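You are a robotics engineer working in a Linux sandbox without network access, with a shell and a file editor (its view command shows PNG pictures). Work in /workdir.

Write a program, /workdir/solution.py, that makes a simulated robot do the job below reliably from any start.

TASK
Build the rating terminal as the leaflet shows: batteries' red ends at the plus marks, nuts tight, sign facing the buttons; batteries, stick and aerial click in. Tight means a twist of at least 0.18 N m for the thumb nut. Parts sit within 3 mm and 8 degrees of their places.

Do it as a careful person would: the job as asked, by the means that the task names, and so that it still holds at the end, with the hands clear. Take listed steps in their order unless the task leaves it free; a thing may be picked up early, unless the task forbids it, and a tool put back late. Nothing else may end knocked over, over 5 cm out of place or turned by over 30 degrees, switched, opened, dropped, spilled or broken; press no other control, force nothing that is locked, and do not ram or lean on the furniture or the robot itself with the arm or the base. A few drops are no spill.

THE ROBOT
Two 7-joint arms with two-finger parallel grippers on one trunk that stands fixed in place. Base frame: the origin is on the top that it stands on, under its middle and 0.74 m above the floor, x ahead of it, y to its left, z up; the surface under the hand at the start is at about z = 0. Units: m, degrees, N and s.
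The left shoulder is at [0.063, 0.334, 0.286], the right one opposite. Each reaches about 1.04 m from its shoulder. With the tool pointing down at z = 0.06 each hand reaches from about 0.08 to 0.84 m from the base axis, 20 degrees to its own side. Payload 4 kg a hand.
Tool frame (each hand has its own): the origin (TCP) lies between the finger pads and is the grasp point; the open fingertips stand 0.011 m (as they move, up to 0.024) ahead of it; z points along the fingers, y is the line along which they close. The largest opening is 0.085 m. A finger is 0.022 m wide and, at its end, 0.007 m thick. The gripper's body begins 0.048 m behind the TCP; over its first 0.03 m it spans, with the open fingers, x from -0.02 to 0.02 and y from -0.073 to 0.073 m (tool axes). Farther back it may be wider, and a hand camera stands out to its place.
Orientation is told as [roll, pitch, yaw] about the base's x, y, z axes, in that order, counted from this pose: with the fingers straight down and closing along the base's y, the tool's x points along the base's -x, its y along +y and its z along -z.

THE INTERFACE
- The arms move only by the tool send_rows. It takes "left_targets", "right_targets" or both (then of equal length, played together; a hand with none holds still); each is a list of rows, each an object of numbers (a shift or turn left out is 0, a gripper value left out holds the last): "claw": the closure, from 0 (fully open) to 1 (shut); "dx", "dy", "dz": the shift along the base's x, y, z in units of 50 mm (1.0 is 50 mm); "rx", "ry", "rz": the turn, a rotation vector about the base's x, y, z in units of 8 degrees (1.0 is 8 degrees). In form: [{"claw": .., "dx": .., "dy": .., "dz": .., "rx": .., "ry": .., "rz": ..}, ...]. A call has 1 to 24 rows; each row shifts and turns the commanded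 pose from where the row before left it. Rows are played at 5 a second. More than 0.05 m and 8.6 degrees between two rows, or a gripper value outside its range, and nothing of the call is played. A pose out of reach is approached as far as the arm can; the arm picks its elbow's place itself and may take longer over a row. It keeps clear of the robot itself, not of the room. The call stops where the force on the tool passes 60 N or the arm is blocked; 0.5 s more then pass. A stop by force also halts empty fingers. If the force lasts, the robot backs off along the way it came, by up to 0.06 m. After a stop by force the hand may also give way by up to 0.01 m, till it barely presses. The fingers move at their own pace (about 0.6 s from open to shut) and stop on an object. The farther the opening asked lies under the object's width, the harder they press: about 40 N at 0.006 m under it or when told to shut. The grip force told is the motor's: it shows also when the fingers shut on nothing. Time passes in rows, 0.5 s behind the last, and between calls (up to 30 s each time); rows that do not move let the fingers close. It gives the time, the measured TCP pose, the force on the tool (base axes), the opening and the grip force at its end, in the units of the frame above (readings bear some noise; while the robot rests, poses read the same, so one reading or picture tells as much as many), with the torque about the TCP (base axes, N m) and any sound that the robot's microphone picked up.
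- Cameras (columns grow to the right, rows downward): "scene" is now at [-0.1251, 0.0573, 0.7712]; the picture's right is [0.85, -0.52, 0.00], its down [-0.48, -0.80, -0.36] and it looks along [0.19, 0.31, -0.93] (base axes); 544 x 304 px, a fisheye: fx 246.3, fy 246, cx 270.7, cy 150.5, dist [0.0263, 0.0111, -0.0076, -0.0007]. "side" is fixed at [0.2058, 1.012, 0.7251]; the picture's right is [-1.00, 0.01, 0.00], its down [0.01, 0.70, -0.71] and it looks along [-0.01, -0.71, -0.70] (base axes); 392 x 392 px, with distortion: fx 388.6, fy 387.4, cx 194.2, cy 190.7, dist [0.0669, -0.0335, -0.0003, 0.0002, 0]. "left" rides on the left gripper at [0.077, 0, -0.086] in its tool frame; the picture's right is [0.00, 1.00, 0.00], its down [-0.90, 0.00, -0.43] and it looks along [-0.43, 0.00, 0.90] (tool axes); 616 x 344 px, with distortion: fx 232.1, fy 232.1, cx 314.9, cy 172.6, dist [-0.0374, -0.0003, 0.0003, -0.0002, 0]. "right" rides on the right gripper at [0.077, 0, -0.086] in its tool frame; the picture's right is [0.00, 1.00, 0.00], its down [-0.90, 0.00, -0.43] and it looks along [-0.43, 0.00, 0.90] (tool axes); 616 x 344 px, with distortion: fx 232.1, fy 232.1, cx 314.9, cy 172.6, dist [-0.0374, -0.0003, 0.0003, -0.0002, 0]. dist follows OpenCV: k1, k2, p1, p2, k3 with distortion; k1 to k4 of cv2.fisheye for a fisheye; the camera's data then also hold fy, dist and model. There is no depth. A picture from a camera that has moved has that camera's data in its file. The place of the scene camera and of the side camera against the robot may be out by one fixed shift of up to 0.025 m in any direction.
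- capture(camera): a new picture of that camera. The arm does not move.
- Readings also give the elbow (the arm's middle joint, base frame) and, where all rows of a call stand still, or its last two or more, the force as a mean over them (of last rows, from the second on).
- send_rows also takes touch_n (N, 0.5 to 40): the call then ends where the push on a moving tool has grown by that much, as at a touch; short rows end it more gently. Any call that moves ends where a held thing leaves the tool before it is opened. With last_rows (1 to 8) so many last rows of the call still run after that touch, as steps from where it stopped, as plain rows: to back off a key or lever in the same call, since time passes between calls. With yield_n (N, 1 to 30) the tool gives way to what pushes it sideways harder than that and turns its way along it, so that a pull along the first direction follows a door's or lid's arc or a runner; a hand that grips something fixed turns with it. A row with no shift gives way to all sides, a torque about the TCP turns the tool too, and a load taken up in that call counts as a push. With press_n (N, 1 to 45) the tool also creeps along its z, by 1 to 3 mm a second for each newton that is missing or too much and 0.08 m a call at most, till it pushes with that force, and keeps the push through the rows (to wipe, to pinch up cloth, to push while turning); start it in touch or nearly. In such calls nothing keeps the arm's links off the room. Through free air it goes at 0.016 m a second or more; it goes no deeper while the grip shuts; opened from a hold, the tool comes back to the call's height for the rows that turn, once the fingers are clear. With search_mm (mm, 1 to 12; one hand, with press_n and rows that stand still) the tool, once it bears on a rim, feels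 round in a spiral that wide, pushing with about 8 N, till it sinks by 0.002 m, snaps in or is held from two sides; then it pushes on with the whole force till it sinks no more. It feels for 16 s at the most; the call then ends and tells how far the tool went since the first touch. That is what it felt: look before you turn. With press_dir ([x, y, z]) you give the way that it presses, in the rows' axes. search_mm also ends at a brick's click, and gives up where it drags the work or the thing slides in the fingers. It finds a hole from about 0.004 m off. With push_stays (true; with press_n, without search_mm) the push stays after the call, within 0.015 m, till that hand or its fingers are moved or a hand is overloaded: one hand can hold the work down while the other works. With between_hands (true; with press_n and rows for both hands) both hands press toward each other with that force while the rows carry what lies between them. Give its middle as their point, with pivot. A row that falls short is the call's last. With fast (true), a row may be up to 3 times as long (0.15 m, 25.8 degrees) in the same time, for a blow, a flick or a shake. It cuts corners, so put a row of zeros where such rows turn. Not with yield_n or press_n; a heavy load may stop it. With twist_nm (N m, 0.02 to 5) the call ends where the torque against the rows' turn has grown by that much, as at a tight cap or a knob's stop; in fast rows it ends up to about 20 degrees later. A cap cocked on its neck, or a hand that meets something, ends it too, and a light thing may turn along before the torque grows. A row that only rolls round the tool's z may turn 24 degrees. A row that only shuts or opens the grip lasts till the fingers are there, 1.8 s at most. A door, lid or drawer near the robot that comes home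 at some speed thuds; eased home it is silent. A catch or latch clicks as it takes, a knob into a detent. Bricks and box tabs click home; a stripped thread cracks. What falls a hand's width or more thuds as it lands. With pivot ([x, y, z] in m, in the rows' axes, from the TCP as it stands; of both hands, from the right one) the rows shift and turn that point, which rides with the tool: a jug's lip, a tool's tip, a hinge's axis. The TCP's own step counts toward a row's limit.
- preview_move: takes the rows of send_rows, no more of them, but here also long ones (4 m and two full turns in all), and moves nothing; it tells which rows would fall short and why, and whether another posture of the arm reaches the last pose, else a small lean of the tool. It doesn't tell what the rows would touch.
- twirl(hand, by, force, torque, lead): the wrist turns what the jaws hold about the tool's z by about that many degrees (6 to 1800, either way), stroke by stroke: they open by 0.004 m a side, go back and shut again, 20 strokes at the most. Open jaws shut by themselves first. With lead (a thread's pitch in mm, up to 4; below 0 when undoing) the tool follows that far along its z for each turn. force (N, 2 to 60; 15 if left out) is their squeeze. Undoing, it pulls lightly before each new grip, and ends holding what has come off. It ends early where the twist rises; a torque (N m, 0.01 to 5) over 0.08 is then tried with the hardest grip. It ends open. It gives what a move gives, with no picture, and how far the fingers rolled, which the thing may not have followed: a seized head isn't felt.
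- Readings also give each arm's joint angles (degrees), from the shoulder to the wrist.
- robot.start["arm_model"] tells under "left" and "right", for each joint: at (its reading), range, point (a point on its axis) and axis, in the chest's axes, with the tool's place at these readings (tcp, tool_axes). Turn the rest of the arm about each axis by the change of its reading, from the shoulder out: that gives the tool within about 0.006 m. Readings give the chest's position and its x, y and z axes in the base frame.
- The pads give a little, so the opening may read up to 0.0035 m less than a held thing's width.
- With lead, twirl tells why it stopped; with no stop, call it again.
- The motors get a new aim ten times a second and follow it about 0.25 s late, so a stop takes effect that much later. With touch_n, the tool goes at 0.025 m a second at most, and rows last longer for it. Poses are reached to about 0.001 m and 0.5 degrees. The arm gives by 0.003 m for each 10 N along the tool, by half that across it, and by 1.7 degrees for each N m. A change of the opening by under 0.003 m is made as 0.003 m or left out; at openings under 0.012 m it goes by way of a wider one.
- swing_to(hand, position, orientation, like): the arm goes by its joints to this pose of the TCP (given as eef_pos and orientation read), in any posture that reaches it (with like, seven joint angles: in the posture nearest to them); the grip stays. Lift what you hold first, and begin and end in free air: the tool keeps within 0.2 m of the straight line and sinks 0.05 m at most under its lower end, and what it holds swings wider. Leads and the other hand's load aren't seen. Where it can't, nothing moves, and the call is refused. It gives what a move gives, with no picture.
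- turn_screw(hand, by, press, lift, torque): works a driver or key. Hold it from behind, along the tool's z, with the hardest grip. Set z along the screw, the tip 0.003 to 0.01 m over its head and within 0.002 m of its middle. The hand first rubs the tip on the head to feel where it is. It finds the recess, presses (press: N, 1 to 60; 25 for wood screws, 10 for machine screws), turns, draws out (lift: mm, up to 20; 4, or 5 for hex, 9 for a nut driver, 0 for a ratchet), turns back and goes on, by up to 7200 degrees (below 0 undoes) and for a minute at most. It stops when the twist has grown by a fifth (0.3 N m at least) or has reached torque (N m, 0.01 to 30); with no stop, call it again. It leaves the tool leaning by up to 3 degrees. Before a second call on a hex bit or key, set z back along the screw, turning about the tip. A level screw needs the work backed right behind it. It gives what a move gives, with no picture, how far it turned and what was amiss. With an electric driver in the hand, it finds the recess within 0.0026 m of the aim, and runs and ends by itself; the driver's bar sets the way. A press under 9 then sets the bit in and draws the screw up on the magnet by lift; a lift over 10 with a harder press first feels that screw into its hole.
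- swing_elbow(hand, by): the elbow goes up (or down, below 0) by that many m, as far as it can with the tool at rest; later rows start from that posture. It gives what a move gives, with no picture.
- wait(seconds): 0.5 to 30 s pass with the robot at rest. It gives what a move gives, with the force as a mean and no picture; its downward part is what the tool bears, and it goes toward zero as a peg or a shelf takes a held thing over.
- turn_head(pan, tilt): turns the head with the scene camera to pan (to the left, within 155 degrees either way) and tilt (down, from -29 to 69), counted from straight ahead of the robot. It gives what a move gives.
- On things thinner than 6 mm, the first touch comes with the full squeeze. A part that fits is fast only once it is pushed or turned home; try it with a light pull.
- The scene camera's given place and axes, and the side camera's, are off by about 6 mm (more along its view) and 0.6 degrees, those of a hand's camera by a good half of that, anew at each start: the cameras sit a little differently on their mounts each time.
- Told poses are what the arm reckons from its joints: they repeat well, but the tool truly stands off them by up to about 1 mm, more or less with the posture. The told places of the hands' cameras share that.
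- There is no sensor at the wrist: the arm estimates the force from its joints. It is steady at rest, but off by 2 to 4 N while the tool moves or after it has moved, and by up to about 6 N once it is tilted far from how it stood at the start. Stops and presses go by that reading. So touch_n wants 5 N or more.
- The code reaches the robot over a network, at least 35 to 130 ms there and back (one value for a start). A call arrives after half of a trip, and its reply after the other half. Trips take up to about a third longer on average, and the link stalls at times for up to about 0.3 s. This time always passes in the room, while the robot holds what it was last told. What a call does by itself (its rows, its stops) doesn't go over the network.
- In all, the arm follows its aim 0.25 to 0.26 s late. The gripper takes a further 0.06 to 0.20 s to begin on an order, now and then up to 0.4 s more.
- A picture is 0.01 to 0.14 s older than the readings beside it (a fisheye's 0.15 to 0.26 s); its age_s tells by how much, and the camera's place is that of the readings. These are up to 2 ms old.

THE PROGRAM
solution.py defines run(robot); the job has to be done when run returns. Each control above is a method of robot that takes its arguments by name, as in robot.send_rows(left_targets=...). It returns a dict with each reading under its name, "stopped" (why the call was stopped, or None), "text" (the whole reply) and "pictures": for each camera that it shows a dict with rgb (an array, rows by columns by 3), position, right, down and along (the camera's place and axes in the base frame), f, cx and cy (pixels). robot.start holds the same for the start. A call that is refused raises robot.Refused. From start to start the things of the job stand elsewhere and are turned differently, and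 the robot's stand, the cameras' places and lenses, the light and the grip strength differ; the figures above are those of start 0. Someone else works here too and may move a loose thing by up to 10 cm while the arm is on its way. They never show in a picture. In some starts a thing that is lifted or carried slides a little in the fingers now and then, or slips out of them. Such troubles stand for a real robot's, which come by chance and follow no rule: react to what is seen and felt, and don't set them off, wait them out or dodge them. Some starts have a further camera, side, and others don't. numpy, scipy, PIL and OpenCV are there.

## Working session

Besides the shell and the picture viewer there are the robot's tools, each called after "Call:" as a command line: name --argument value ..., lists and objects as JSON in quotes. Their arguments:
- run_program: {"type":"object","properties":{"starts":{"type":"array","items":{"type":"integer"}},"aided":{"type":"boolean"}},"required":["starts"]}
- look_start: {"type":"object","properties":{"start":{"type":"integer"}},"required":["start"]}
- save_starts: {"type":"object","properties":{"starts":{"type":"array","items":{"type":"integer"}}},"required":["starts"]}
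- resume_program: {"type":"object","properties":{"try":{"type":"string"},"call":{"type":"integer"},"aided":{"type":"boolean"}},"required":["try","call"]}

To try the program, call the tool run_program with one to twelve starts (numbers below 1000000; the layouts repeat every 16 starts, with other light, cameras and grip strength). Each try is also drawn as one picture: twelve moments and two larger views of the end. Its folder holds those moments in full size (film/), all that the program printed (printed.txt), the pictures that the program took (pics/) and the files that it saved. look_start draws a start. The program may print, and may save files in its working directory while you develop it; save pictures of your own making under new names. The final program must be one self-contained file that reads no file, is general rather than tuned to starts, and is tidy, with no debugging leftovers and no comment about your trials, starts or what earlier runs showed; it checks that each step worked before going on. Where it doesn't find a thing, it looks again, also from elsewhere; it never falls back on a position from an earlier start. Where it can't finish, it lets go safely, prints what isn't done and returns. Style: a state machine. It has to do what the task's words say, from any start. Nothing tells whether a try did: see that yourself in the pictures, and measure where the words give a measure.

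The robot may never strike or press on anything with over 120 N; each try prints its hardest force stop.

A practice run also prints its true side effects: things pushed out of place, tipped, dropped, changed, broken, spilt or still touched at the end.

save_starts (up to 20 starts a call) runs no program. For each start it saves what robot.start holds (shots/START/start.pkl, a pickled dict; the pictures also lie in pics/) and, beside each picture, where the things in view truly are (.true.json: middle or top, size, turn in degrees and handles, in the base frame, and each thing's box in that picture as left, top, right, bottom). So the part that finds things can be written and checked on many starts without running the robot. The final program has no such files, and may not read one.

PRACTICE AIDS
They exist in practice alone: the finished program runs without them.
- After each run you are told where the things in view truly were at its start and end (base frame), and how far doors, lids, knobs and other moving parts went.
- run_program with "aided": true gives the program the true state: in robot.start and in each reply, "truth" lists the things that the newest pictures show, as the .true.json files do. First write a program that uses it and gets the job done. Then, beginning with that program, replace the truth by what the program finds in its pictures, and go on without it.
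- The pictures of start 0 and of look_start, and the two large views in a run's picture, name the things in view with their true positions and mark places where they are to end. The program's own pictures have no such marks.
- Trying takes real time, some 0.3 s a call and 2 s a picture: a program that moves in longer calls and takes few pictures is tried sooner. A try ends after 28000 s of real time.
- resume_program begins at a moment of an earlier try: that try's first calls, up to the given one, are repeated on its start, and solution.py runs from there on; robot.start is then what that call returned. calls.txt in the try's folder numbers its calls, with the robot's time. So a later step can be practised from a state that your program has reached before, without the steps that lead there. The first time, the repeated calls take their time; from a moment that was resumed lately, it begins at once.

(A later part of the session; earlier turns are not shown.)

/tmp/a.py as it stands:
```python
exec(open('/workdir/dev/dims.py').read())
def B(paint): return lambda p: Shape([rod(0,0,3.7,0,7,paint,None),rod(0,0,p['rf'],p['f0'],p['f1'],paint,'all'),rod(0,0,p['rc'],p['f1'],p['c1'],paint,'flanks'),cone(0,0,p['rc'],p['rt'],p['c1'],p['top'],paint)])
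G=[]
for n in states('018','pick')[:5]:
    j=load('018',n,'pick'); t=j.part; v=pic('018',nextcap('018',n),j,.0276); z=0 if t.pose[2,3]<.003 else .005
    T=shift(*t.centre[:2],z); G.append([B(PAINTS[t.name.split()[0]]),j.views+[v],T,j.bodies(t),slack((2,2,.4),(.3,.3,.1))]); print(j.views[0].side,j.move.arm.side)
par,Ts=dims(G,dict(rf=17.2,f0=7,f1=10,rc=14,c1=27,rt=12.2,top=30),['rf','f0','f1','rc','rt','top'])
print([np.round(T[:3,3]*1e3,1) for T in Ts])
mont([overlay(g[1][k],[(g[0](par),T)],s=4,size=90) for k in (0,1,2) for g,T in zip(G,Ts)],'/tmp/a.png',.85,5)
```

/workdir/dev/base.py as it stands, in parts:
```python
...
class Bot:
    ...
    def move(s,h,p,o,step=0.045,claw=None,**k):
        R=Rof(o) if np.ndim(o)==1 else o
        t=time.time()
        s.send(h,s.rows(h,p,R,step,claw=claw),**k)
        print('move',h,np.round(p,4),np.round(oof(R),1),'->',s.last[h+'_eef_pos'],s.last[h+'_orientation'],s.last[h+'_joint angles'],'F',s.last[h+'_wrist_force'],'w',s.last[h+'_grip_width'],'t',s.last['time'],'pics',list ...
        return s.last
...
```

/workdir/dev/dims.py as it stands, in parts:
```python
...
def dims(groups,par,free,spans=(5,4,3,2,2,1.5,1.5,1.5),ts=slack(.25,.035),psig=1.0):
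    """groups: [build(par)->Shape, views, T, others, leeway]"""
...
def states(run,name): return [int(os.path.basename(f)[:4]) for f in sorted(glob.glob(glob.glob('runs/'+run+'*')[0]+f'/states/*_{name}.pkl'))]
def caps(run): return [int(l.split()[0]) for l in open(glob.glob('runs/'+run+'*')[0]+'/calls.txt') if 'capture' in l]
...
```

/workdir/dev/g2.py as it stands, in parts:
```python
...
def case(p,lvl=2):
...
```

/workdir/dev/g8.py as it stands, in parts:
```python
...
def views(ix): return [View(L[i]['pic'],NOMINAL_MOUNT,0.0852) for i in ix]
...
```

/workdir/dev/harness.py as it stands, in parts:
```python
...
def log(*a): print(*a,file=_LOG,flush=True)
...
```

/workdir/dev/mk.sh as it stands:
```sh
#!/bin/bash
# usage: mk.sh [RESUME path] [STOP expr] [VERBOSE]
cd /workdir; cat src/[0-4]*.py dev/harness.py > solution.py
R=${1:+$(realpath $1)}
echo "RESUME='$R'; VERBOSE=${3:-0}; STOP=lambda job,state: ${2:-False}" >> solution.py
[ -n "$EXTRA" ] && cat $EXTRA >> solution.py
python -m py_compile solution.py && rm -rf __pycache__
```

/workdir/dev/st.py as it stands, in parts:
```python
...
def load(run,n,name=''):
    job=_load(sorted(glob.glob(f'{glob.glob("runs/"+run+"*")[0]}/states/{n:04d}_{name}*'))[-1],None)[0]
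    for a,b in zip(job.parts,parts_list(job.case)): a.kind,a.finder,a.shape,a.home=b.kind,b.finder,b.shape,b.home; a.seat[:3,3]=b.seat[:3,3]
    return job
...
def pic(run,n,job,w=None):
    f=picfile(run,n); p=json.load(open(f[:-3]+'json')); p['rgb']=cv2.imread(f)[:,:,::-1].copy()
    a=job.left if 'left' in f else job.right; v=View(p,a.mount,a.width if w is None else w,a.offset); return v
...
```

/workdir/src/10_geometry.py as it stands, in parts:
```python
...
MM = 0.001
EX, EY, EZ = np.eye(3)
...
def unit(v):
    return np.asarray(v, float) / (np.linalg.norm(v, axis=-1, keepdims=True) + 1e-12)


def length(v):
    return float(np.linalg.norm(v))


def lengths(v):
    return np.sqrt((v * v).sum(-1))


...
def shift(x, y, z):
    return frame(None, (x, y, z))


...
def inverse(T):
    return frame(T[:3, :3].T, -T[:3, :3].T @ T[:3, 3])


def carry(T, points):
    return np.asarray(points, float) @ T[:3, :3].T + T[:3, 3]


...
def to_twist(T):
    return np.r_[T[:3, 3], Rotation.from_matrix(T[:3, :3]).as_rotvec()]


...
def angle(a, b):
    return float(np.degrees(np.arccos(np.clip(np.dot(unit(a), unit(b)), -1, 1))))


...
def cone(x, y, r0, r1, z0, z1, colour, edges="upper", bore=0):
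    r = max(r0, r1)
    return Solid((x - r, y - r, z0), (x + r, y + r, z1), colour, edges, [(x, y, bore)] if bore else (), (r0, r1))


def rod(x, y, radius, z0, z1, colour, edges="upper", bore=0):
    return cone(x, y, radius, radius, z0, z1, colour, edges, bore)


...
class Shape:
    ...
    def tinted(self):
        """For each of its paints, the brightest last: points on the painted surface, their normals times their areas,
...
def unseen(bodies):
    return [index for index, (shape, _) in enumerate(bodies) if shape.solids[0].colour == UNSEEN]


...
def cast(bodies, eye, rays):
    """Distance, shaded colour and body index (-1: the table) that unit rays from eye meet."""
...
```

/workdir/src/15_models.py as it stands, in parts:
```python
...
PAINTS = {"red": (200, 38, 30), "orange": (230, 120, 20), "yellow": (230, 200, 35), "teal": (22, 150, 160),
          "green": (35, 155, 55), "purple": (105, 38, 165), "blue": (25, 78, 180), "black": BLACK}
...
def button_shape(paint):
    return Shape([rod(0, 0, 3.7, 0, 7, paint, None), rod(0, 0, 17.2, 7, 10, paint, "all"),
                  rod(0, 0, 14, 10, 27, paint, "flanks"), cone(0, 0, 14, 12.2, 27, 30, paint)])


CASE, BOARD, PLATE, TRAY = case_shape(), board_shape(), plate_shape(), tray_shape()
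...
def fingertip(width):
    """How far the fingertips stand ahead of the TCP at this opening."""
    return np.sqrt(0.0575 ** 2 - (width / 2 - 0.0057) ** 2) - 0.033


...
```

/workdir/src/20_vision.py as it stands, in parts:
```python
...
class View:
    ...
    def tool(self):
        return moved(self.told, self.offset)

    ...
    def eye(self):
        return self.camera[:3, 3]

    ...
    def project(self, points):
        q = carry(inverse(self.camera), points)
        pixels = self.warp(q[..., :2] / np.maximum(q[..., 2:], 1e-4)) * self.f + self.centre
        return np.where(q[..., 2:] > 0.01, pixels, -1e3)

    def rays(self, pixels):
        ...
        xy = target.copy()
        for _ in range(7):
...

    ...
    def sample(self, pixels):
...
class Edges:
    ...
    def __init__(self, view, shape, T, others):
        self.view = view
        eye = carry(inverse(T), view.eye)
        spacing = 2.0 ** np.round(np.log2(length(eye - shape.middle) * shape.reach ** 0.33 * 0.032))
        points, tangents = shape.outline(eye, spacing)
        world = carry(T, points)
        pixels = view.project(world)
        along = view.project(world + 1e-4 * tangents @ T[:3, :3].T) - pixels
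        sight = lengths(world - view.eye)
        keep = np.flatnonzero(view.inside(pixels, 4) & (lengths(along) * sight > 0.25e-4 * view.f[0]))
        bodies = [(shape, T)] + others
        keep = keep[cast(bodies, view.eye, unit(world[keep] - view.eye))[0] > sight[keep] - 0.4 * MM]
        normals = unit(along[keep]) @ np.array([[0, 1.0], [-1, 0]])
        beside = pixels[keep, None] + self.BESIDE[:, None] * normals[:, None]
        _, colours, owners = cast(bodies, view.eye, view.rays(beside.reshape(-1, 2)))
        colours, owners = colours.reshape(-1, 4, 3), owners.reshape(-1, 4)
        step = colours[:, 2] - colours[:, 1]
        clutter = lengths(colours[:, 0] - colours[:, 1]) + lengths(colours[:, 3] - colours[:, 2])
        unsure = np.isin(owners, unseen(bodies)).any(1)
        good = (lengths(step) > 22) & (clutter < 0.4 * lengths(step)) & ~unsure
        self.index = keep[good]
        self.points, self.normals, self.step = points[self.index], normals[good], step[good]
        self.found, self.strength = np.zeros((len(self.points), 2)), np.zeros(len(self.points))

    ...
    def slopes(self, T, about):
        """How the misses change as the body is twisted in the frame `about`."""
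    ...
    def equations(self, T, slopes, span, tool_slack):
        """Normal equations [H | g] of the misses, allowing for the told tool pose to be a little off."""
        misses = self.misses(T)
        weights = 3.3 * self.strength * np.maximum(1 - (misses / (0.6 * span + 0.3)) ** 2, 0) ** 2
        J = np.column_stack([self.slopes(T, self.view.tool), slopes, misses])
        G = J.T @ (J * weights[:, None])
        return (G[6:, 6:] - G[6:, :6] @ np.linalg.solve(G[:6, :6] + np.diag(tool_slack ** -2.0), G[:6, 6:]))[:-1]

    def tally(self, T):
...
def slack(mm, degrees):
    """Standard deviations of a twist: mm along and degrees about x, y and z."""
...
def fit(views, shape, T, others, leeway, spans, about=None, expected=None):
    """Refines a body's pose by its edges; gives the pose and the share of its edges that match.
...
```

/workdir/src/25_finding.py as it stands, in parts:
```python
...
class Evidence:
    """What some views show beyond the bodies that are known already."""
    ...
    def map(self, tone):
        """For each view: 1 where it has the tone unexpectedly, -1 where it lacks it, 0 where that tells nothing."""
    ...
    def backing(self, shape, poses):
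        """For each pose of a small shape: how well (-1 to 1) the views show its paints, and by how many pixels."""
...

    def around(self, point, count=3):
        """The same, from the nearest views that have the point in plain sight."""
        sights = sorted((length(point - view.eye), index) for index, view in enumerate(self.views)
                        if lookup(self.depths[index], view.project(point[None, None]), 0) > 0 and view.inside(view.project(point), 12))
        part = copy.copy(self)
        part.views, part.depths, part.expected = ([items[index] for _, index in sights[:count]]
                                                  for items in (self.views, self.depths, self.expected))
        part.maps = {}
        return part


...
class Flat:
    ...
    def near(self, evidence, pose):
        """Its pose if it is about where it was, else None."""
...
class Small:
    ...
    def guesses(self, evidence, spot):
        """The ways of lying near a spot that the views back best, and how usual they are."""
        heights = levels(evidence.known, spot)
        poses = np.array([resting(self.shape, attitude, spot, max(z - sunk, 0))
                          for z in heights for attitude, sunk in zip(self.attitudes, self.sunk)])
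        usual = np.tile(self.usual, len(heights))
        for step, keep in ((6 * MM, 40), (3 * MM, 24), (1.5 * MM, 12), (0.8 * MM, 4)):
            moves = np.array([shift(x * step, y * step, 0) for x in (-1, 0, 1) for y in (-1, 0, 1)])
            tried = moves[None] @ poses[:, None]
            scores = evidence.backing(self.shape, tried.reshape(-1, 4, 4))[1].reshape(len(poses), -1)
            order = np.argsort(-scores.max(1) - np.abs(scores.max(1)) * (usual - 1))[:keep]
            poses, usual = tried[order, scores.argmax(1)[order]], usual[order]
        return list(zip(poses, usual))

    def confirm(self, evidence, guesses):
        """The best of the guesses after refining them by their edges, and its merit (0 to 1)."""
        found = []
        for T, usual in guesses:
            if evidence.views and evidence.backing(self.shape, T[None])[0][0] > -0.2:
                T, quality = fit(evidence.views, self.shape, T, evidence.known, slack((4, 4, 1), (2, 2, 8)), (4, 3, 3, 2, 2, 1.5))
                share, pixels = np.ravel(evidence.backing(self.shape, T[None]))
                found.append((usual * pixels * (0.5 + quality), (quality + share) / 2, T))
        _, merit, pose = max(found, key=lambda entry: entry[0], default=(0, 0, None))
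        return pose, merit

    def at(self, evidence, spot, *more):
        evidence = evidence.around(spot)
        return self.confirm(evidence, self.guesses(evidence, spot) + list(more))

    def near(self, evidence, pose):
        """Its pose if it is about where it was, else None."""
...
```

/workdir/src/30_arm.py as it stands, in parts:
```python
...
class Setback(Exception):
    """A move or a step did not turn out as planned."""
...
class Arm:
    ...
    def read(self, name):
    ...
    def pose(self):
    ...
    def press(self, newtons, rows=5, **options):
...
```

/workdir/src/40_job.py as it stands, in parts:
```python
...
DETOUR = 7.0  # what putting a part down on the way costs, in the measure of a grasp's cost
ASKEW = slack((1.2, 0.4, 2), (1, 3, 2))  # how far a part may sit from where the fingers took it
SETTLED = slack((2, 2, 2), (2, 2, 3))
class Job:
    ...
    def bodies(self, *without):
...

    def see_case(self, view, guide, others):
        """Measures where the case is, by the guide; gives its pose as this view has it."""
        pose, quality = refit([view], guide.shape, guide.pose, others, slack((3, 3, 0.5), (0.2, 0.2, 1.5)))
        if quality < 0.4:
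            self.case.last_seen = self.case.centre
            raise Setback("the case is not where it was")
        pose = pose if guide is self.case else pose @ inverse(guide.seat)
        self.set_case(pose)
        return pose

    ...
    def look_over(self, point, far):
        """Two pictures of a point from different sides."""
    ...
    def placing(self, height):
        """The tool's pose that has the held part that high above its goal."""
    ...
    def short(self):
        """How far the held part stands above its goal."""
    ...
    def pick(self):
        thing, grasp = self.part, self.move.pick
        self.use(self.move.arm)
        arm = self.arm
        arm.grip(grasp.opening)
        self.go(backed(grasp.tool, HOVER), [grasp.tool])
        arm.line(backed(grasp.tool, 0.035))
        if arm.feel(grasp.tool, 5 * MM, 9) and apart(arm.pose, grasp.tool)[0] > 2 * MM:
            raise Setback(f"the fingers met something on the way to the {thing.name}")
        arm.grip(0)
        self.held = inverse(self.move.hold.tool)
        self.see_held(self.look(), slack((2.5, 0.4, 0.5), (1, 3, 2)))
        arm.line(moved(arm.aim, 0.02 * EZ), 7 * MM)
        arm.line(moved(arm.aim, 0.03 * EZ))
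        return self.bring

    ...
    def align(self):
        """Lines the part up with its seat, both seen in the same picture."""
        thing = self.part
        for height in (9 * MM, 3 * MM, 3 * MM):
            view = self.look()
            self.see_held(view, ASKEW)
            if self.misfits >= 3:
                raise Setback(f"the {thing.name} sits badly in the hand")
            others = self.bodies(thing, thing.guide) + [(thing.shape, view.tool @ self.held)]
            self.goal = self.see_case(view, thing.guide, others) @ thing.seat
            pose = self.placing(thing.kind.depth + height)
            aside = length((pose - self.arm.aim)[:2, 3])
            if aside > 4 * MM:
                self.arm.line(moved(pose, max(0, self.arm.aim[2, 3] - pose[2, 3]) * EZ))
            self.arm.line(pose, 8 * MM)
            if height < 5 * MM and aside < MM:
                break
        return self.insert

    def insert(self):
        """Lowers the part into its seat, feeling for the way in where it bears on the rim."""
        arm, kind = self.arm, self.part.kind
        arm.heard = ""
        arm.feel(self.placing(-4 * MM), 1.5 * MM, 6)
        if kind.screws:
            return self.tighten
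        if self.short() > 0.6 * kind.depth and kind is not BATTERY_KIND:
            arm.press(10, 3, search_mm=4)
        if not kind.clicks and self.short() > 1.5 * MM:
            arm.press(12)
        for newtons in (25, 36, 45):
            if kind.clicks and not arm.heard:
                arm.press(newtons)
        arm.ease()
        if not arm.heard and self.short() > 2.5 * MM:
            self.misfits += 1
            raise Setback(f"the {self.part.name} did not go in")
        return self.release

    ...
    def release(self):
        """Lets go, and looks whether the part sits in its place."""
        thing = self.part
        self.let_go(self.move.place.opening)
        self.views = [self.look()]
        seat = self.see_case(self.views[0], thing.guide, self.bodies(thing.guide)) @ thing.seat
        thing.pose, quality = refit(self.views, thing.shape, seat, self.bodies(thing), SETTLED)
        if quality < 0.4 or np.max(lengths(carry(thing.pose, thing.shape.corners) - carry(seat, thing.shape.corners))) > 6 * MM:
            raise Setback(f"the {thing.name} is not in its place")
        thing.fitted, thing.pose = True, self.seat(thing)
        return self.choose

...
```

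View /tmp/a.png

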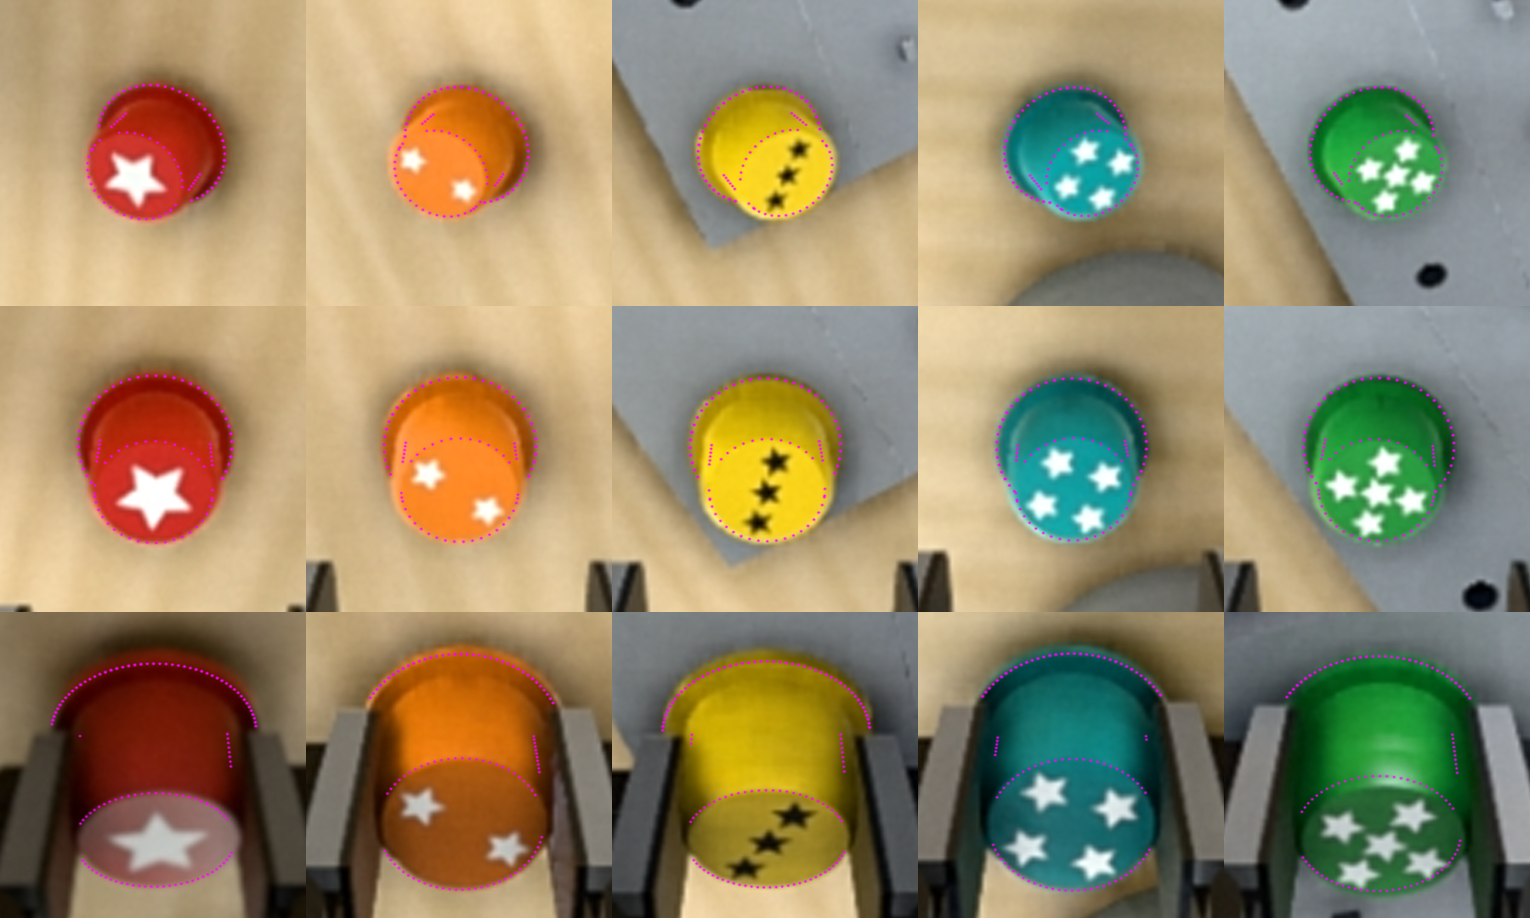

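```bash
cd /workdir; python - <<'E'
import sys; sys.path.insert(0,'dev'); from ed import sub
sub('20','''        unsure = np.isin(owners, unseen(bodies)).any(1)
''','''        unsure = np.isin(owners, unseen(bodies)).any(1)
        if shape.reach < 0.06:  # on small things, mere shading is often reversed by the hand's shadow
            unsure |= (owners[:, 1] == owners[:, 2]) & (lengths(unit(colours[:, 1]) - unit(colours[:, 2])) < 0.01)
''')
sub('20','''        clutter = lengths(colours[:, 0] - colours[:, 1]) + lengths(colours[:, 3] - colours[:, 2])
''','''        clutter = lengths(colours[:, 0] - colours[:, 1]) + lengths(colours[:, 3] - colours[:, 2])
''')
E
sed -i "s/\['rf','f0','f1','rc','rt','top'\]/['rf','f0','rt','top','c1']/; s/c1=27/c1=24/" /tmp/a.py; sed -i 's/,.85,5)/,.7,5)/' /tmp/a.py;  python /tmp/a.py
```

```text
right left
right right
right right
right right
right right
q [0.86 0.96 0.75 0.96 0.91] rf=17.25(0.06) f0=8.01(0.34) rt=12.53(0.14) top=29.43(0.28) c1=24.22(0.63)
[array([113. , -76.6,  -0.3]), array([144.1, 187.2,   0. ]), array([ 214. , -124.8,    5.1]), array([86.2, 31.3, -0.1]), array([214.2, -24.5,   5.3])]
```

View /tmp/a.png

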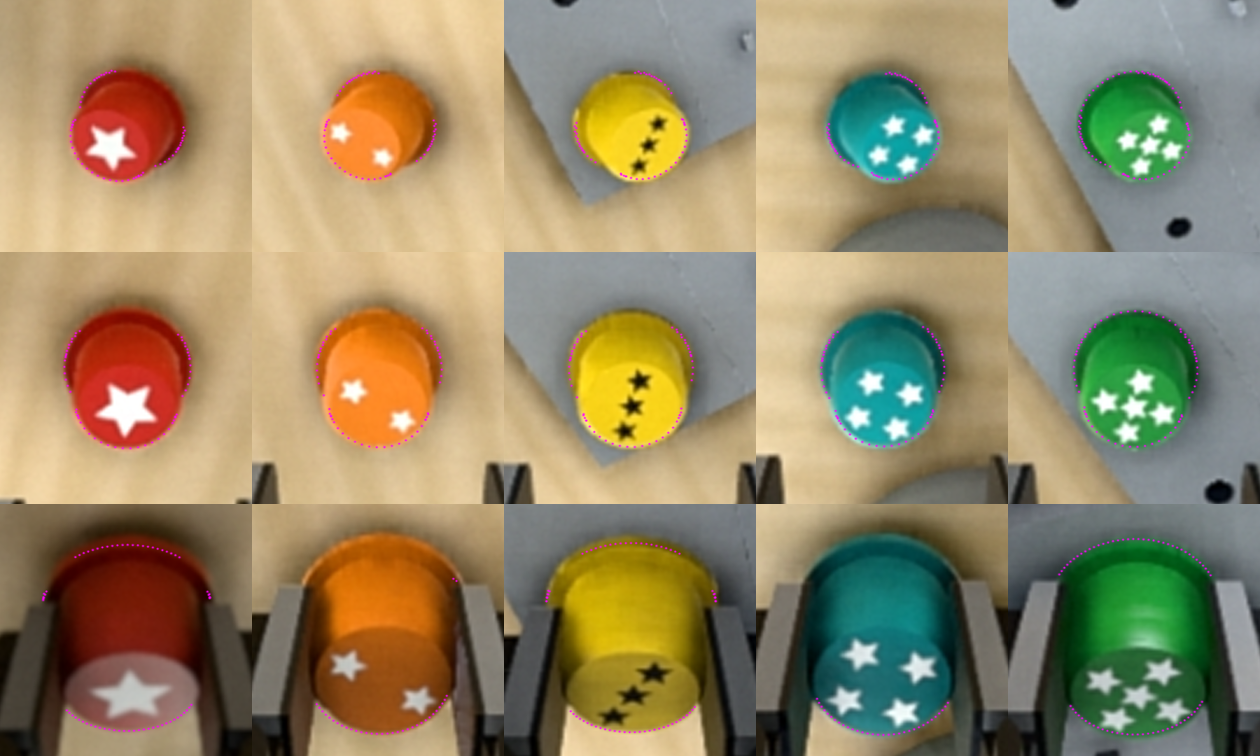

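```bash
cd /workdir; python - <<'E'
import sys; sys.path.insert(0,'dev'); from ed import sub
sub('20','''        if shape.reach < 0.06:  # on small things, mere shading is often reversed by the hand's shadow
            unsure |= (owners[:, 1] == owners[:, 2]) & (lengths(unit(colours[:, 1]) - unit(colours[:, 2])) < 0.01)
''','')
sub('20','''        step = colours[:, 2] - colours[:, 1]
''','''        vivid = np.ptp(colours, axis=2) * (owners == 0) * (shape.reach < 0.06)
        paints = unit(colours[np.arange(len(keep)), vivid.argmax(1)]) * (vivid.max(1, keepdims=True) > 50)
        colours = unshaded(colours, paints)
        step = colours[:, 2] - colours[:, 1]
''')
sub('20','(lengths(step) > 22)','(lengths(step) > 25)')
sub('20','''        self.points, self.normals, self.step = points[self.index], normals[good], step[good]''','''        self.points, self.normals, self.step, self.paints = points[self.index], normals[good], step[good], paints[good]''')
sub('20','''profile = (self.view.sample(line - along) + self.view.sample(line + along)) / 2''','''profile = unshaded((self.view.sample(line - along) + self.view.sample(line + along)) / 2, self.paints)''')
sub('20','''class Edges:''','''def unshaded(colours, paints):
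    """Rows of colours with most of the light and shade of each row's paint taken out."""
    return colours - 0.8 * (colours * paints[:, None]).sum(2, keepdims=True) * paints[:, None]


class Edges:''')
E
python /tmp/a.py
```

```text
right left
right right
right right
right right
right right
q [0.85 0.88 0.94 0.93 0.92] rf=17.10(0.05) f0=7.31(0.28) rt=12.00(0.15) top=29.91(0.27) c1=24.67(0.51)
[array([113. , -76.8,  -0.2]), array([144.1, 187.2,   0.2]), array([ 214.4, -124.7,    5. ]), array([85.8, 31.3, -0.2]), array([214.2, -24.5,   5.6])]
```

View /tmp/a.png

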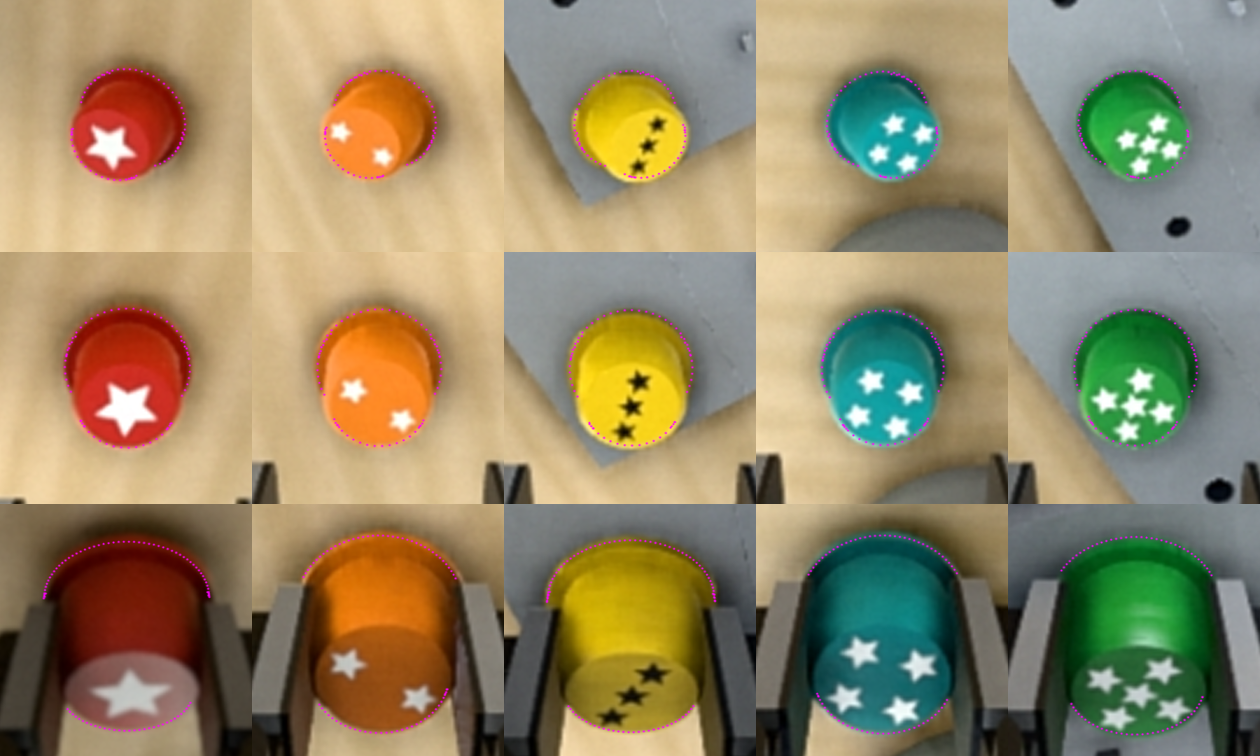

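```bash
cd /workdir; python - <<'E'
import sys; sys.path.insert(0,'dev'); from ed import sub
sub('15','rod(0, 0, 17.2, 7, 10, paint, "all")','rod(0, 0, 17.15, 7, 10, paint, "all")')
sub('15','rod(0, 0, 14, 10, 27, paint, "flanks"), cone(0, 0, 14, 12.2, 27, 30, paint)','rod(0, 0, 14, 10, 24, paint, "flanks"), cone(0, 0, 14, 12.1, 24, 30, paint)')
sub('20','''        """Normal equations [H | g] of the misses, allowing for the told tool pose to be a little off."""
        misses = self.misses(T)
        weights = 3.3 * self.strength * np.maximum(1 - (misses / (0.6 * span + 0.3)) ** 2, 0) ** 2
        J = np.column_stack([self.slopes(T, self.view.tool), slopes, misses])
        G = J.T @ (J * weights[:, None])
        return (G[6:, 6:] - G[6:, :6] @ np.linalg.solve(G[:6, :6] + np.diag(tool_slack ** -2.0), G[:6, 6:]))[:-1]
''','''        """Normal equations [H | g] of the misses, allowing for the told tool pose and the body's seeming size to be a little off."""
        misses = self.misses(T)
        weights = WEIGHT * self.strength * np.maximum(1 - (misses / (0.6 * span + 0.3)) ** 2, 0) ** 2
        of_tool = self.slopes(T, self.view.tool)
        sight = (carry(T, self.shape.middle) - self.view.eye) @ self.view.tool[:3, :3]
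        J = np.column_stack([of_tool * tool_slack, of_tool[:, :3] @ sight * SIZE * MM / self.shape.reach, slopes, misses])
        G = J.T @ (J * weights[:, None])
        return (G[7:, 7:] - G[7:, :7] @ np.linalg.solve(G[:7, :7] + np.eye(7), G[:7, 7:]))[:-1]
''')
sub('20','''        self.view = view
        eye''','''        self.view, self.shape = view, shape
        eye''')
sub('20','class Edges:','WEIGHT, SIZE = 1.0, 1.0\n\n\nclass Edges:')
E
cat > /tmp/a.py <<'E'
exec(open('/workdir/dev/dims.py').read())
refit=_refit
R='018'; C=caps(R); data=[]
for n,m in zip(states(R,'pick')[:4],states(R,'release')[:4]):
    j=load(R,n,'pick'); k=load(R,m,'release'); cs=[c for c in C if n<c<m]; data.append((j,k,[pic(R,c,k,.0276) for c in cs]))
for WEIGHT,SIZE,pit in ((3.3,.01,3),(1,1,3),(1,1,1),(.5,2,1.5)):
  print(WEIGHT,SIZE,pit)
  for j,k,vs in data:
    t=j.part; T=t.finder.near(Evidence(j.views,j.bodies(t)),t.pose); tool=j.move.pick.tool
    held=inverse(tool)@T; held[1,3]=0; h0=held; out=[]; case=j.case.pose
    for i,v in enumerate(vs):
        pinch=v.tool@shift(0,0,fingertip(.0276)-.006)
        P,q=refit([v],t.shape,v.tool@held,j.bodies(t),slack((2.5,.4,.5) if i==0 else (1.2,.4,2),(1,pit,2)),pinch); held=inverse(v.tool)@P
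        d=to_twist(inverse(shift(0,0,.018))@held@inverse(h0)@shift(0,0,.018)); out.append(f'{q:.2f}:{d[0]*1e3:.1f},{d[2]*1e3:.1f},{np.degrees(d[4]):.0f}')
        if i>1:
            G,q=refit([v],BOARD,case@t.guide.seat,j.bodies(t,t.guide)+[(t.shape,P)],slack((3,3,.5),(.2,.2,1.5))); case=G@inverse(t.guide.seat)
    print('  ',f'{angle(T[:3,2],EZ):.1f}',*out,'| err',((k.arm.pose@held)[:3,3]-(case@t.seat)[:3,3])*1e3,'prior',((k.arm.pose@h0)[:3,3]-(case@t.seat)[:3,3])*1e3,f'{q:.2f}')
E
python /tmp/a.py
```

```text
3.3 0.01 3
   1.7 0.94:-1.2,1.2,5 0.85:1.3,-0.7,-4 0.84:1.8,0.8,-4 0.91:2.0,0.7,-7 0.89:2.3,0.4,-8 | err [-1.93  0.42  1.06] prior [-1.01  0.51  2.2 ] 0.62
   1.5 0.90:-0.1,0.4,-5 0.96:1.1,-0.7,-5 0.78:0.2,-0.4,-7 0.84:1.0,-1.9,-5 | err [ 0.07 -1.66  2.69] prior [ 0.17 -1.24  0.61] 0.72
   1.4 0.90:-0.7,-0.0,-1 0.94:-0.5,-0.3,-1 0.81:-0.5,0.2,-2 0.88:-2.0,1.4,1 | err [ 0.63 -0.23 -0.58] prior [-0.62  1.44  0.19] 0.73
   2.1 0.89:-1.8,0.7,-0 0.94:-0.3,-0.4,-1 0.78:-1.9,0.7,-0 0.73:-0.8,-1.3,-0 | err [ 0.61 -1.42  1.35] prior [ 0.93 -0.64  0.04] 0.90
1 1 3
   1.2 0.81:0.0,0.0,4 0.82:0.6,0.8,-2 0.87:1.3,2.0,-4 0.89:1.3,2.0,-5 0.85:1.4,2.0,-7 | err [-3.41 -0.53 -0.61] prior [-1.74 -0.19  1.76] 0.59
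   1.2 0.84:0.3,0.0,-1 0.96:0.4,0.3,-2 0.71:-0.1,-0.6,-2 0.78:0.0,-0.6,-3 | err [-0.19 -1.52  1.58] prior [ 0.21 -0.84  0.97] 0.73
   0.9 0.89:-1.0,-0.0,0 0.94:-0.8,0.2,-1 0.80:-0.7,0.4,-2 0.78:-1.0,-0.1,-3 | err [ 0.76 -0.36  0.13] prior [-0.46  1.21 -0.24] 0.74
   1.5 0.90:-1.2,-0.0,0 0.92:-0.9,0.4,-1 0.78:-1.2,-0.1,-0 0.69:-1.3,-0.5,-1 | err [ 0.42 -2.1   0.09] prior [ 0.91 -0.65 -0.4 ] 0.87
1 1 1
   1.2 0.64:0.4,0.0,0 0.82:0.8,0.5,-1 0.84:1.5,1.7,-1 0.87:1.5,1.7,-2 0.84:1.5,1.7,-2 | err [-1.77 -0.04 -0.33] prior [-1.74 -0.18  1.76] 0.59
   1.2 0.79:0.4,0.0,-0 0.92:0.4,0.3,-0 0.69:-0.1,-0.7,-0 0.76:-0.0,-0.6,-0 | err [-0.16 -0.91  1.57] prior [ 0.21 -0.85  0.97] 0.73
   0.9 0.89:-1.0,-0.0,0 0.94:-0.9,0.2,-0 0.86:-0.7,0.5,-0 0.82:-1.1,-0.1,-1 | err [0.29 0.28 0.16] prior [-0.46  1.2  -0.24] 0.74
   1.5 0.90:-1.2,-0.0,0 0.93:-0.9,0.4,-0 0.77:-1.3,-0.1,-0 0.70:-1.3,-0.4,-0 | err [ 0.44 -1.95  0.08] prior [ 0.9  -0.64 -0.4 ] 0.87
0.5 2 1.5
   0.9 0.65:0.5,0.0,0 0.82:0.7,0.5,-1 0.84:1.4,1.8,-1 0.88:1.4,1.8,-2 0.83:1.4,1.8,-2 | err [-2.08 -0.29 -0.51] prior [-1.91 -0.37  1.64] 0.58
   0.9 0.79:0.4,0.0,-0 0.92:0.4,0.2,-0 0.68:-0.1,-0.8,-0 0.74:-0.0,-0.7,-0 | err [-0.17 -0.75  1.65] prior [ 0.21 -0.72  0.94] 0.73
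   0.7 0.89:-0.9,-0.0,0 0.94:-0.8,0.2,-0 0.85:-0.6,0.5,-0 0.81:-1.0,-0.1,-1 | err [0.27 0.24 0.12] prior [-0.42  1.15 -0.27] 0.74
   1.0 0.90:-1.2,-0.0,0 0.93:-0.9,0.4,-0 0.78:-1.2,-0.1,-0 0.69:-1.4,-0.5,-0 | err [ 0.45 -1.92 -0.04] prior [ 0.92 -0.57 -0.53] 0.87
```

```bash
cd /workdir; python - <<'E'
import sys; sys.path.insert(0,'dev'); from ed import sub
sub('20','WEIGHT, SIZE = 1.0, 1.0\n\n\n','')
sub('20','WEIGHT * self.strength','self.strength')
sub('20','SIZE * MM /','MM /')
sub('25','''                T, quality = fit(evidence.views, self.shape, T, evidence.known, slack((4, 4, 1), (2, 2, 8)), (4, 3, 3, 2, 2, 1.5))
                share, pixels = np.ravel(evidence.backing(self.shape, T[None]))
                found.append((usual * pixels * (0.5 + quality), (quality + share) / 2, T))
''','''                T, quality = fit(evidence.views, self.shape, T, evidence.known, slack((4, 4, 1), (0.5, 0.5, 8)), (4, 3, 3, 2, 2, 1.5))
                share, pixels = evidence.cover(self.shape, T)
                found.append((usual * pixels * (0.5 + quality), (quality + share) / 2, T))
''')
sub('25','''    def around(self''','''    def cover(self, shape, T):
        """Like backing, for one pose but pixel by pixel."""
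        total = whole = 0
        for index, view in enumerate(self.views):
            corners = view.project(carry(T, shape.corners))
            (u0, v0), (u1, v1) = np.clip([corners.min(0), corners.max(0) + 1], 0, view.rgb.shape[1::-1]).astype(int)
            u, v = (axis.ravel() for axis in np.meshgrid(np.arange(u0, u1), np.arange(v0, v1)))
            depth, colour, owner = cast([(shape, T)], view.eye, view.rays(np.c_[u, v]))
            seen = (owner == 0) & (self.depths[index][v, u] > 0.985 * depth - 2 * MM)
            for tone, *_ in shape.tinted:
                painted = seen & (lengths(unit(colour) - unit(PAINTS[tone])) < 1e-3)
                total, whole = total + self.map(tone)[index][v, u] @ painted, whole + painted.sum()
        return total / (whole + 20), total

    def around(self''')
sub('25','''        return self.confirm(evidence, self.guesses(evidence, spot) + list(more))''','''        pose, merit = self.confirm(evidence, self.guesses(evidence, spot) + list(more))
        if pose is not None and merit < 0.7:
            leaning = fit(evidence.views, self.shape, pose, evidence.known, slack(4, 12), (5, 4, 4, 3, 3, 3, 2, 2, 1.5))[0]
            leaning, better = self.confirm(evidence, [(leaning, 1)])
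            if better > merit + 0.08:
                return leaning, better
        return pose, merit''')
sub('25','''        for step, keep in ((6 * MM, 40), (3 * MM, 24), (1.5 * MM, 12), (0.8 * MM, 4)):''','''        for step, keep in ((6 * MM, 40), (3 * MM, 24), (1.5 * MM, 14), (0.8 * MM, 6)):''')
sub('40','ASKEW = slack((1.2, 0.4, 2), (1, 3, 2))','ASKEW = slack((1.2, 0.4, 2), (1, 2, 2))')
sub('40','slack((2.5, 0.4, 0.5), (1, 3, 2))','slack((2.5, 0.4, 0.5), (1, 1, 2))')
sub('40','''        if not kind.clicks and self.short() > 1.5 * MM:
            arm.press(12)
''','')
sub('40','''        if not arm.heard and self.short() > 2.5 * MM:''','''        strayed = length((arm.pose - self.placing(0))[:2, 3]) > 5 * MM
        if not arm.heard and (strayed or not -2.5 * MM < self.short() < (2.5 * MM if kind.clicks else kind.depth - 3 * MM)):''')
sub('40','''        seat = self.see_case(self.views[0], thing.guide, self.bodies(thing.guide)) @ thing.seat
        thing.pose, quality = refit(self.views, thing.shape, seat, self.bodies(thing), SETTLED)
        if quality < 0.4 or np.max(lengths(carry(thing.pose, thing.shape.corners) - carry(seat, thing.shape.corners))) > 6 * MM:
            raise Setback(f"the {thing.name} is not in its place")
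''','''        if not self.in_place(thing):
            self.look_over(thing.centre, 0.13)
            if not self.in_place(thing):
                raise Setback(f"the {thing.name} is not in its place")
''')
sub('40','''    def see_case(self, view, guide, others):
        """Measures where the case is, by the guide; gives its pose as this view has it."""
        pose, quality = refit([view],''','''    def in_place(self, thing):
        """Whether the latest views show a part at its seat."""
        seat = self.see_case(self.views, thing.guide, self.bodies(thing.guide)) @ thing.seat
        pose, quality = refit(self.views, thing.shape, seat, self.bodies(thing), SETTLED)
        return quality > 0.55 and lengths(carry(pose, thing.shape.corners) - carry(seat, thing.shape.corners)).max() < 2.8 * MM

    def see_case(self, views, guide, others):
        """Measures where the case is, by the guide; gives its pose as these views have it."""
        pose, quality = refit(views,''')
sub('40','self.see_case(view, thing.guide, others)','self.see_case([view], thing.guide, others)')
E
cat > /tmp/a.py <<'E'
exec(open('/workdir/dev/dims.py').read())
for R in ('015','018'):
  for n in states(R,'pick')[:6]:
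    j=load(R,n,'pick'); t=j.part
    if isinstance(t.finder,Small):
        t0=time.time(); T,m=t.finder.at(Evidence(j.views,j.bodies(t)),carry(t.pose,t.shape.tinted[-1][1].mean(0))); print(t.name,carry(T,t.shape.middle)*1e3,round(angle(T[:3,2],EZ),1),round(m,2),round(time.time()-t0,1))
E
python /tmp/a.py; dev/mk.sh runs/018_start0/states/0329_choose.pkl "state.__name__=='tighten' or job.part.tries>1"
```

```text
battery [136.98 244.92   6.83] 90.4 0.67 0.6
battery [ 193.36 -189.99    6.74] 90.1 0.58 0.5
battery [395.89  60.49  18.74] 90.0 0.57 0.6
red button [113.47 -76.65  15.52] 0.1 0.86 0.5
red button [113.15 -76.67  14.99] 0.2 0.87 0.5
orange button [143.85 187.17  15.26] 0.2 0.89 0.6
yellow button [ 214.15 -124.79   19.52] 0.2 0.93 0.5
teal button [86.01 31.16 15.15] 0.2 0.82 0.4
green button [214.05 -25.04  19.63] 0.2 0.92 0.5
```

Call:
resume_program --try "018_start0" --call 329 --aided true

```text
start 0: the program ran to its end; ended at 510 s after 105 calls; force stops 0; side effects: rt nut1 is still touched; picture: runs/019_start0/film.png
truly, at the start (base frame, m): terminal case middle [0.303, 0.271, 0.022], turned -71.0 degrees; switch board middle [0.373, 0.579, 0.02], turned -92.0 degrees; face plate middle [0.183, 0.601, 0.024], turned -153.0 degrees; one-star button middle [0.114, -0.076, 0.015], turned -27.0 degrees; two-star button middle [0.145, 0.188, 0.015], turned 175.0 degrees; three-star button middle [0.215, -0.125, 0.02], turned -90.0 degrees; four-star button middle [0.087, 0.032, 0.015], turned 72.0 degrees; five-star button middle [0.215, -0.025, 0.02], turned -90.0 degrees; counter sign middle [0.38, -0.025, 0.05], turned -90.0 degrees; battery middle [0.138, 0.246, 0.007], turned -24.0 degrees; battery middle [0.397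, 0.06, 0.019], turned 98.0 degrees; battery middle [0.194, -0.188, 0.007], turned -90.0 degrees; thumb nut middle [0.281, 0.02, 0.019], turned -9.0 degrees; thumb nut middle [0.296, -0.053, 0.019], turned -127.0 degrees; memory stick middle [0.37, 0.065, 0.025], turned -90.0 degrees; aerial middle [0.37, -0.115, 0.052], turned -90.0 degrees
truly, at the end (base frame, m): terminal case middle [0.303, 0.272, 0.022], turned -71.0 degrees; switch board middle [0.271, 0.261, 0.018], turned -71.0 degrees; face plate middle [0.302, 0.273, 0.04], turned -71.0 degrees; one-star button middle [0.244, 0.341, 0.032], turned 74.0 degrees; two-star button middle [0.117, 0.153, 0.015], turned 172.0 degrees; three-star button middle [0.271, 0.261, 0.032], turned -41.0 degrees; four-star button middle [0.285, 0.222, 0.032], turned 153.0 degrees; five-star button middle [0.298, 0.182, 0.032], turned -71.0 degrees; counter sign middle [0.38, -0.025, 0.05], turned -90.0 degrees; battery middle [0.315, 0.347, 0.019], turned -71.0 degrees; battery middle [0.359, 0.22, 0.02], turned -71.0 degrees; battery middle [0.337, 0.284, 0.019], turned -72.0 degrees; thumb nut middle [0.281, 0.02, 0.019], turned -9.0 degrees; thumb nut middle [0.3, 0.391, 0.047], turned -102.0 degrees; memory stick middle [0.37, 0.065, 0.025], turned -90.0 degrees; aerial middle [0.37, -0.115, 0.052], turned -90.0 degrees
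fitted 10 time 510.2
```

```bash
cd /workdir; cat > dev/lg.sh <<'E'
#!/bin/bash
# compact log of a run: lg.sh 019 [start]
cat /workdir/runs/$1_start${2:-*}/log.txt | sed 's/the \(left\|right\) tool went since the first touch//; s/stopped in row [0-9]* (\(left\|right\) hand)//; s/, or is held from two sides.*//; s/  */ /g' | tr -d "{}'" | cut -c1-${W:-200}
E
chmod +x dev/lg.sh; dev/lg.sh 019
```

```text
[329 t=399.4] approach green button 
[336 t=404.1] pick [213.85 -24.99 20.01] tip0 | five-star button [ 1.1 -0. -0. ] t0 
 move right seat cost 0.0 tilt 0,0 open 40,40 [ 0.57 50.96 14.04]
 #342 410.5 r 1  z 41.4 F [0.3, 0.9, 0.6] w 0.0276 40.2
 fit#343 held q=0.86 d [-0.4 -0. -0. ] [0. 0. 0.]
 fit#346 held q=0.95 d [ 0. 0.1 -0. ] [-0.1 -1.1 -0. ]
 fit#349 held q=0.84 d [-0.3 0. -0.3] [-0.1 0.3 -0. ]
 fit#349 guide q=0.82 d [-0.1 -0.5 -0. ] [ 0. 0.1 -0.1]
 fit#351 held q=0.68 d [-0.1 -0.1 -0.4] [-0.1 -0.1 0. ]
 fit#351 guide q=0.89 d [ 0.1 0.1 -0. ] [-0. 0.1 0.1]
[352 t=417.8] insert short 9.5
 #353 420.7 r 10 touch_n: 6 z 52.9 F [0.6, 1.0, 1.4] w 0.0276 40.3 : TOUCH
[353 t=420.7] release short 0.3
 fit#356 guide q=0.79 d [-0. 0.6 -0. ] [ 0. 0. -0.]
 fit#356 seat q=0.81 d [ 0.4 0.3 -0.3] [-0. 0.8 0. ]
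[356 t=423.2] approach face plate 
[366 t=433.3] pick [182.8 600.37 22.75] tip0 | face plate [0.2 0.6 1.2] t0 
 move left seat cost 0.5 tilt 0,0 open 30,30 [ 0.3 19.72 117.67]
 #372 439.8 l 1  z 44.8 F [-0.8, -1.8, 0.1] w 0.018 40.1
 fit#373 held q=0.79 d [-0.3 0.1 0.2] [-0.1 -0.2 -0.1]
 fit#376 held q=0.81 d [-0.2 -0.1 0.2] [0. 0.1 0.1]
 fit#379 held q=0.79 d [ 0.1 -0.1 0.1] [-0.1 -0. -0.1]
 fit#379 guide q=0.90 d [ 0.8 0.3 -0.1] [ 0. -0. 0.2]
 fit#381 held q=0.84 d [-0.2 -0. 0.2] [0. 0. 0.]
 fit#381 guide q=0.79 d [-0.2 -0.1 0. ] [-0. 0. -0.1]
[382 t=451.2] insert short 20.6
 #383 455.0 l 17 touch_n: 6 z 61.5 F [0.4, -3.5, -1.1] w 0.018 40.1 : TOUCH
[383 t=455.0] release short 0.8
 fit#386 guide q=0.65 d [ 0.5 -0.6 -0.1] [0. 0. 0.4]
 fit#386 seat q=0.91 d [-0.1 -0.2 -0.2] [-0. -0.1 -0.5]
[386 t=457.6] approach thumb nut 
[393 t=466.1] pick [296.21 -54.4 18.75] tip1 | thumb nut [-0.2 1.4 0.3] t0 
 move left seat cost 0.7 tilt 1,0 open 38,38 [ 0.26 14.97 5.58]
 #399 473.0 l 1  z 39.3 F [-2.3, -1.0, 0.0] w 0.0252 39.9
 fit#400 held q=0.69 d [0.2 0.1 0. ] [-0.1 0.5 0. ]
 fit#403 held q=0.29 d [-0.3 -0. -0.4] [ 0.2 0.2 -0. ]
[405 t=479.9] set_down 
 fit#406 held q=0.48 d [-0.1 -0. 0. ] [-0. -0.4 0. ]
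 #408 484.1 l 13 touch_n: 6 z 27.3 F [-1.9, 0.0, 2.1] w 0.0252 39.5 : TOUCH
[410 t=486.4] approach thumb nut 
[417 t=490.7] pick [ 479.45 -127.33 6.53] tip0 | thumb nut [0.5 1.3 0.5] t0 
 move left seat cost 0.7 tilt 0,0 open 38,38 [ 0.26 14.97 5.58]
 #423 497.9 l 1  z 25.8 F [-1.1, 0.2, 1.2] w 0.0247 39.5
 fit#424 held q=0.90 d [-0. -0. 0.] [ 0. -0. 0.]
 fit#427 held q=0.47 d [0. 0. 0.2] [ 0. -0.2 0. ]
 fit#430 held q=0.46 d [-0.1 0. 0. ] [ 0. -0.2 -0. ]
 fit#430 guide q=0.92 d [ 0.4 0.6 -0. ] [ 0.1 -0.2 -0.5]
 fit#432 held q=0.52 d [-0.1 0. 0. ] [ 0. -0.1 -0. ]
 fit#432 guide q=0.90 d [-0.4 0.1 -0.1] [ 0. -0.2 0.2]
[433 t=507.8] insert short 13.6
 #434 510.2 l 12 touch_n: 6 z 65.2 F [0.8, -0.9, 1.7] w 0.0247 39.4 : TOUCH
```

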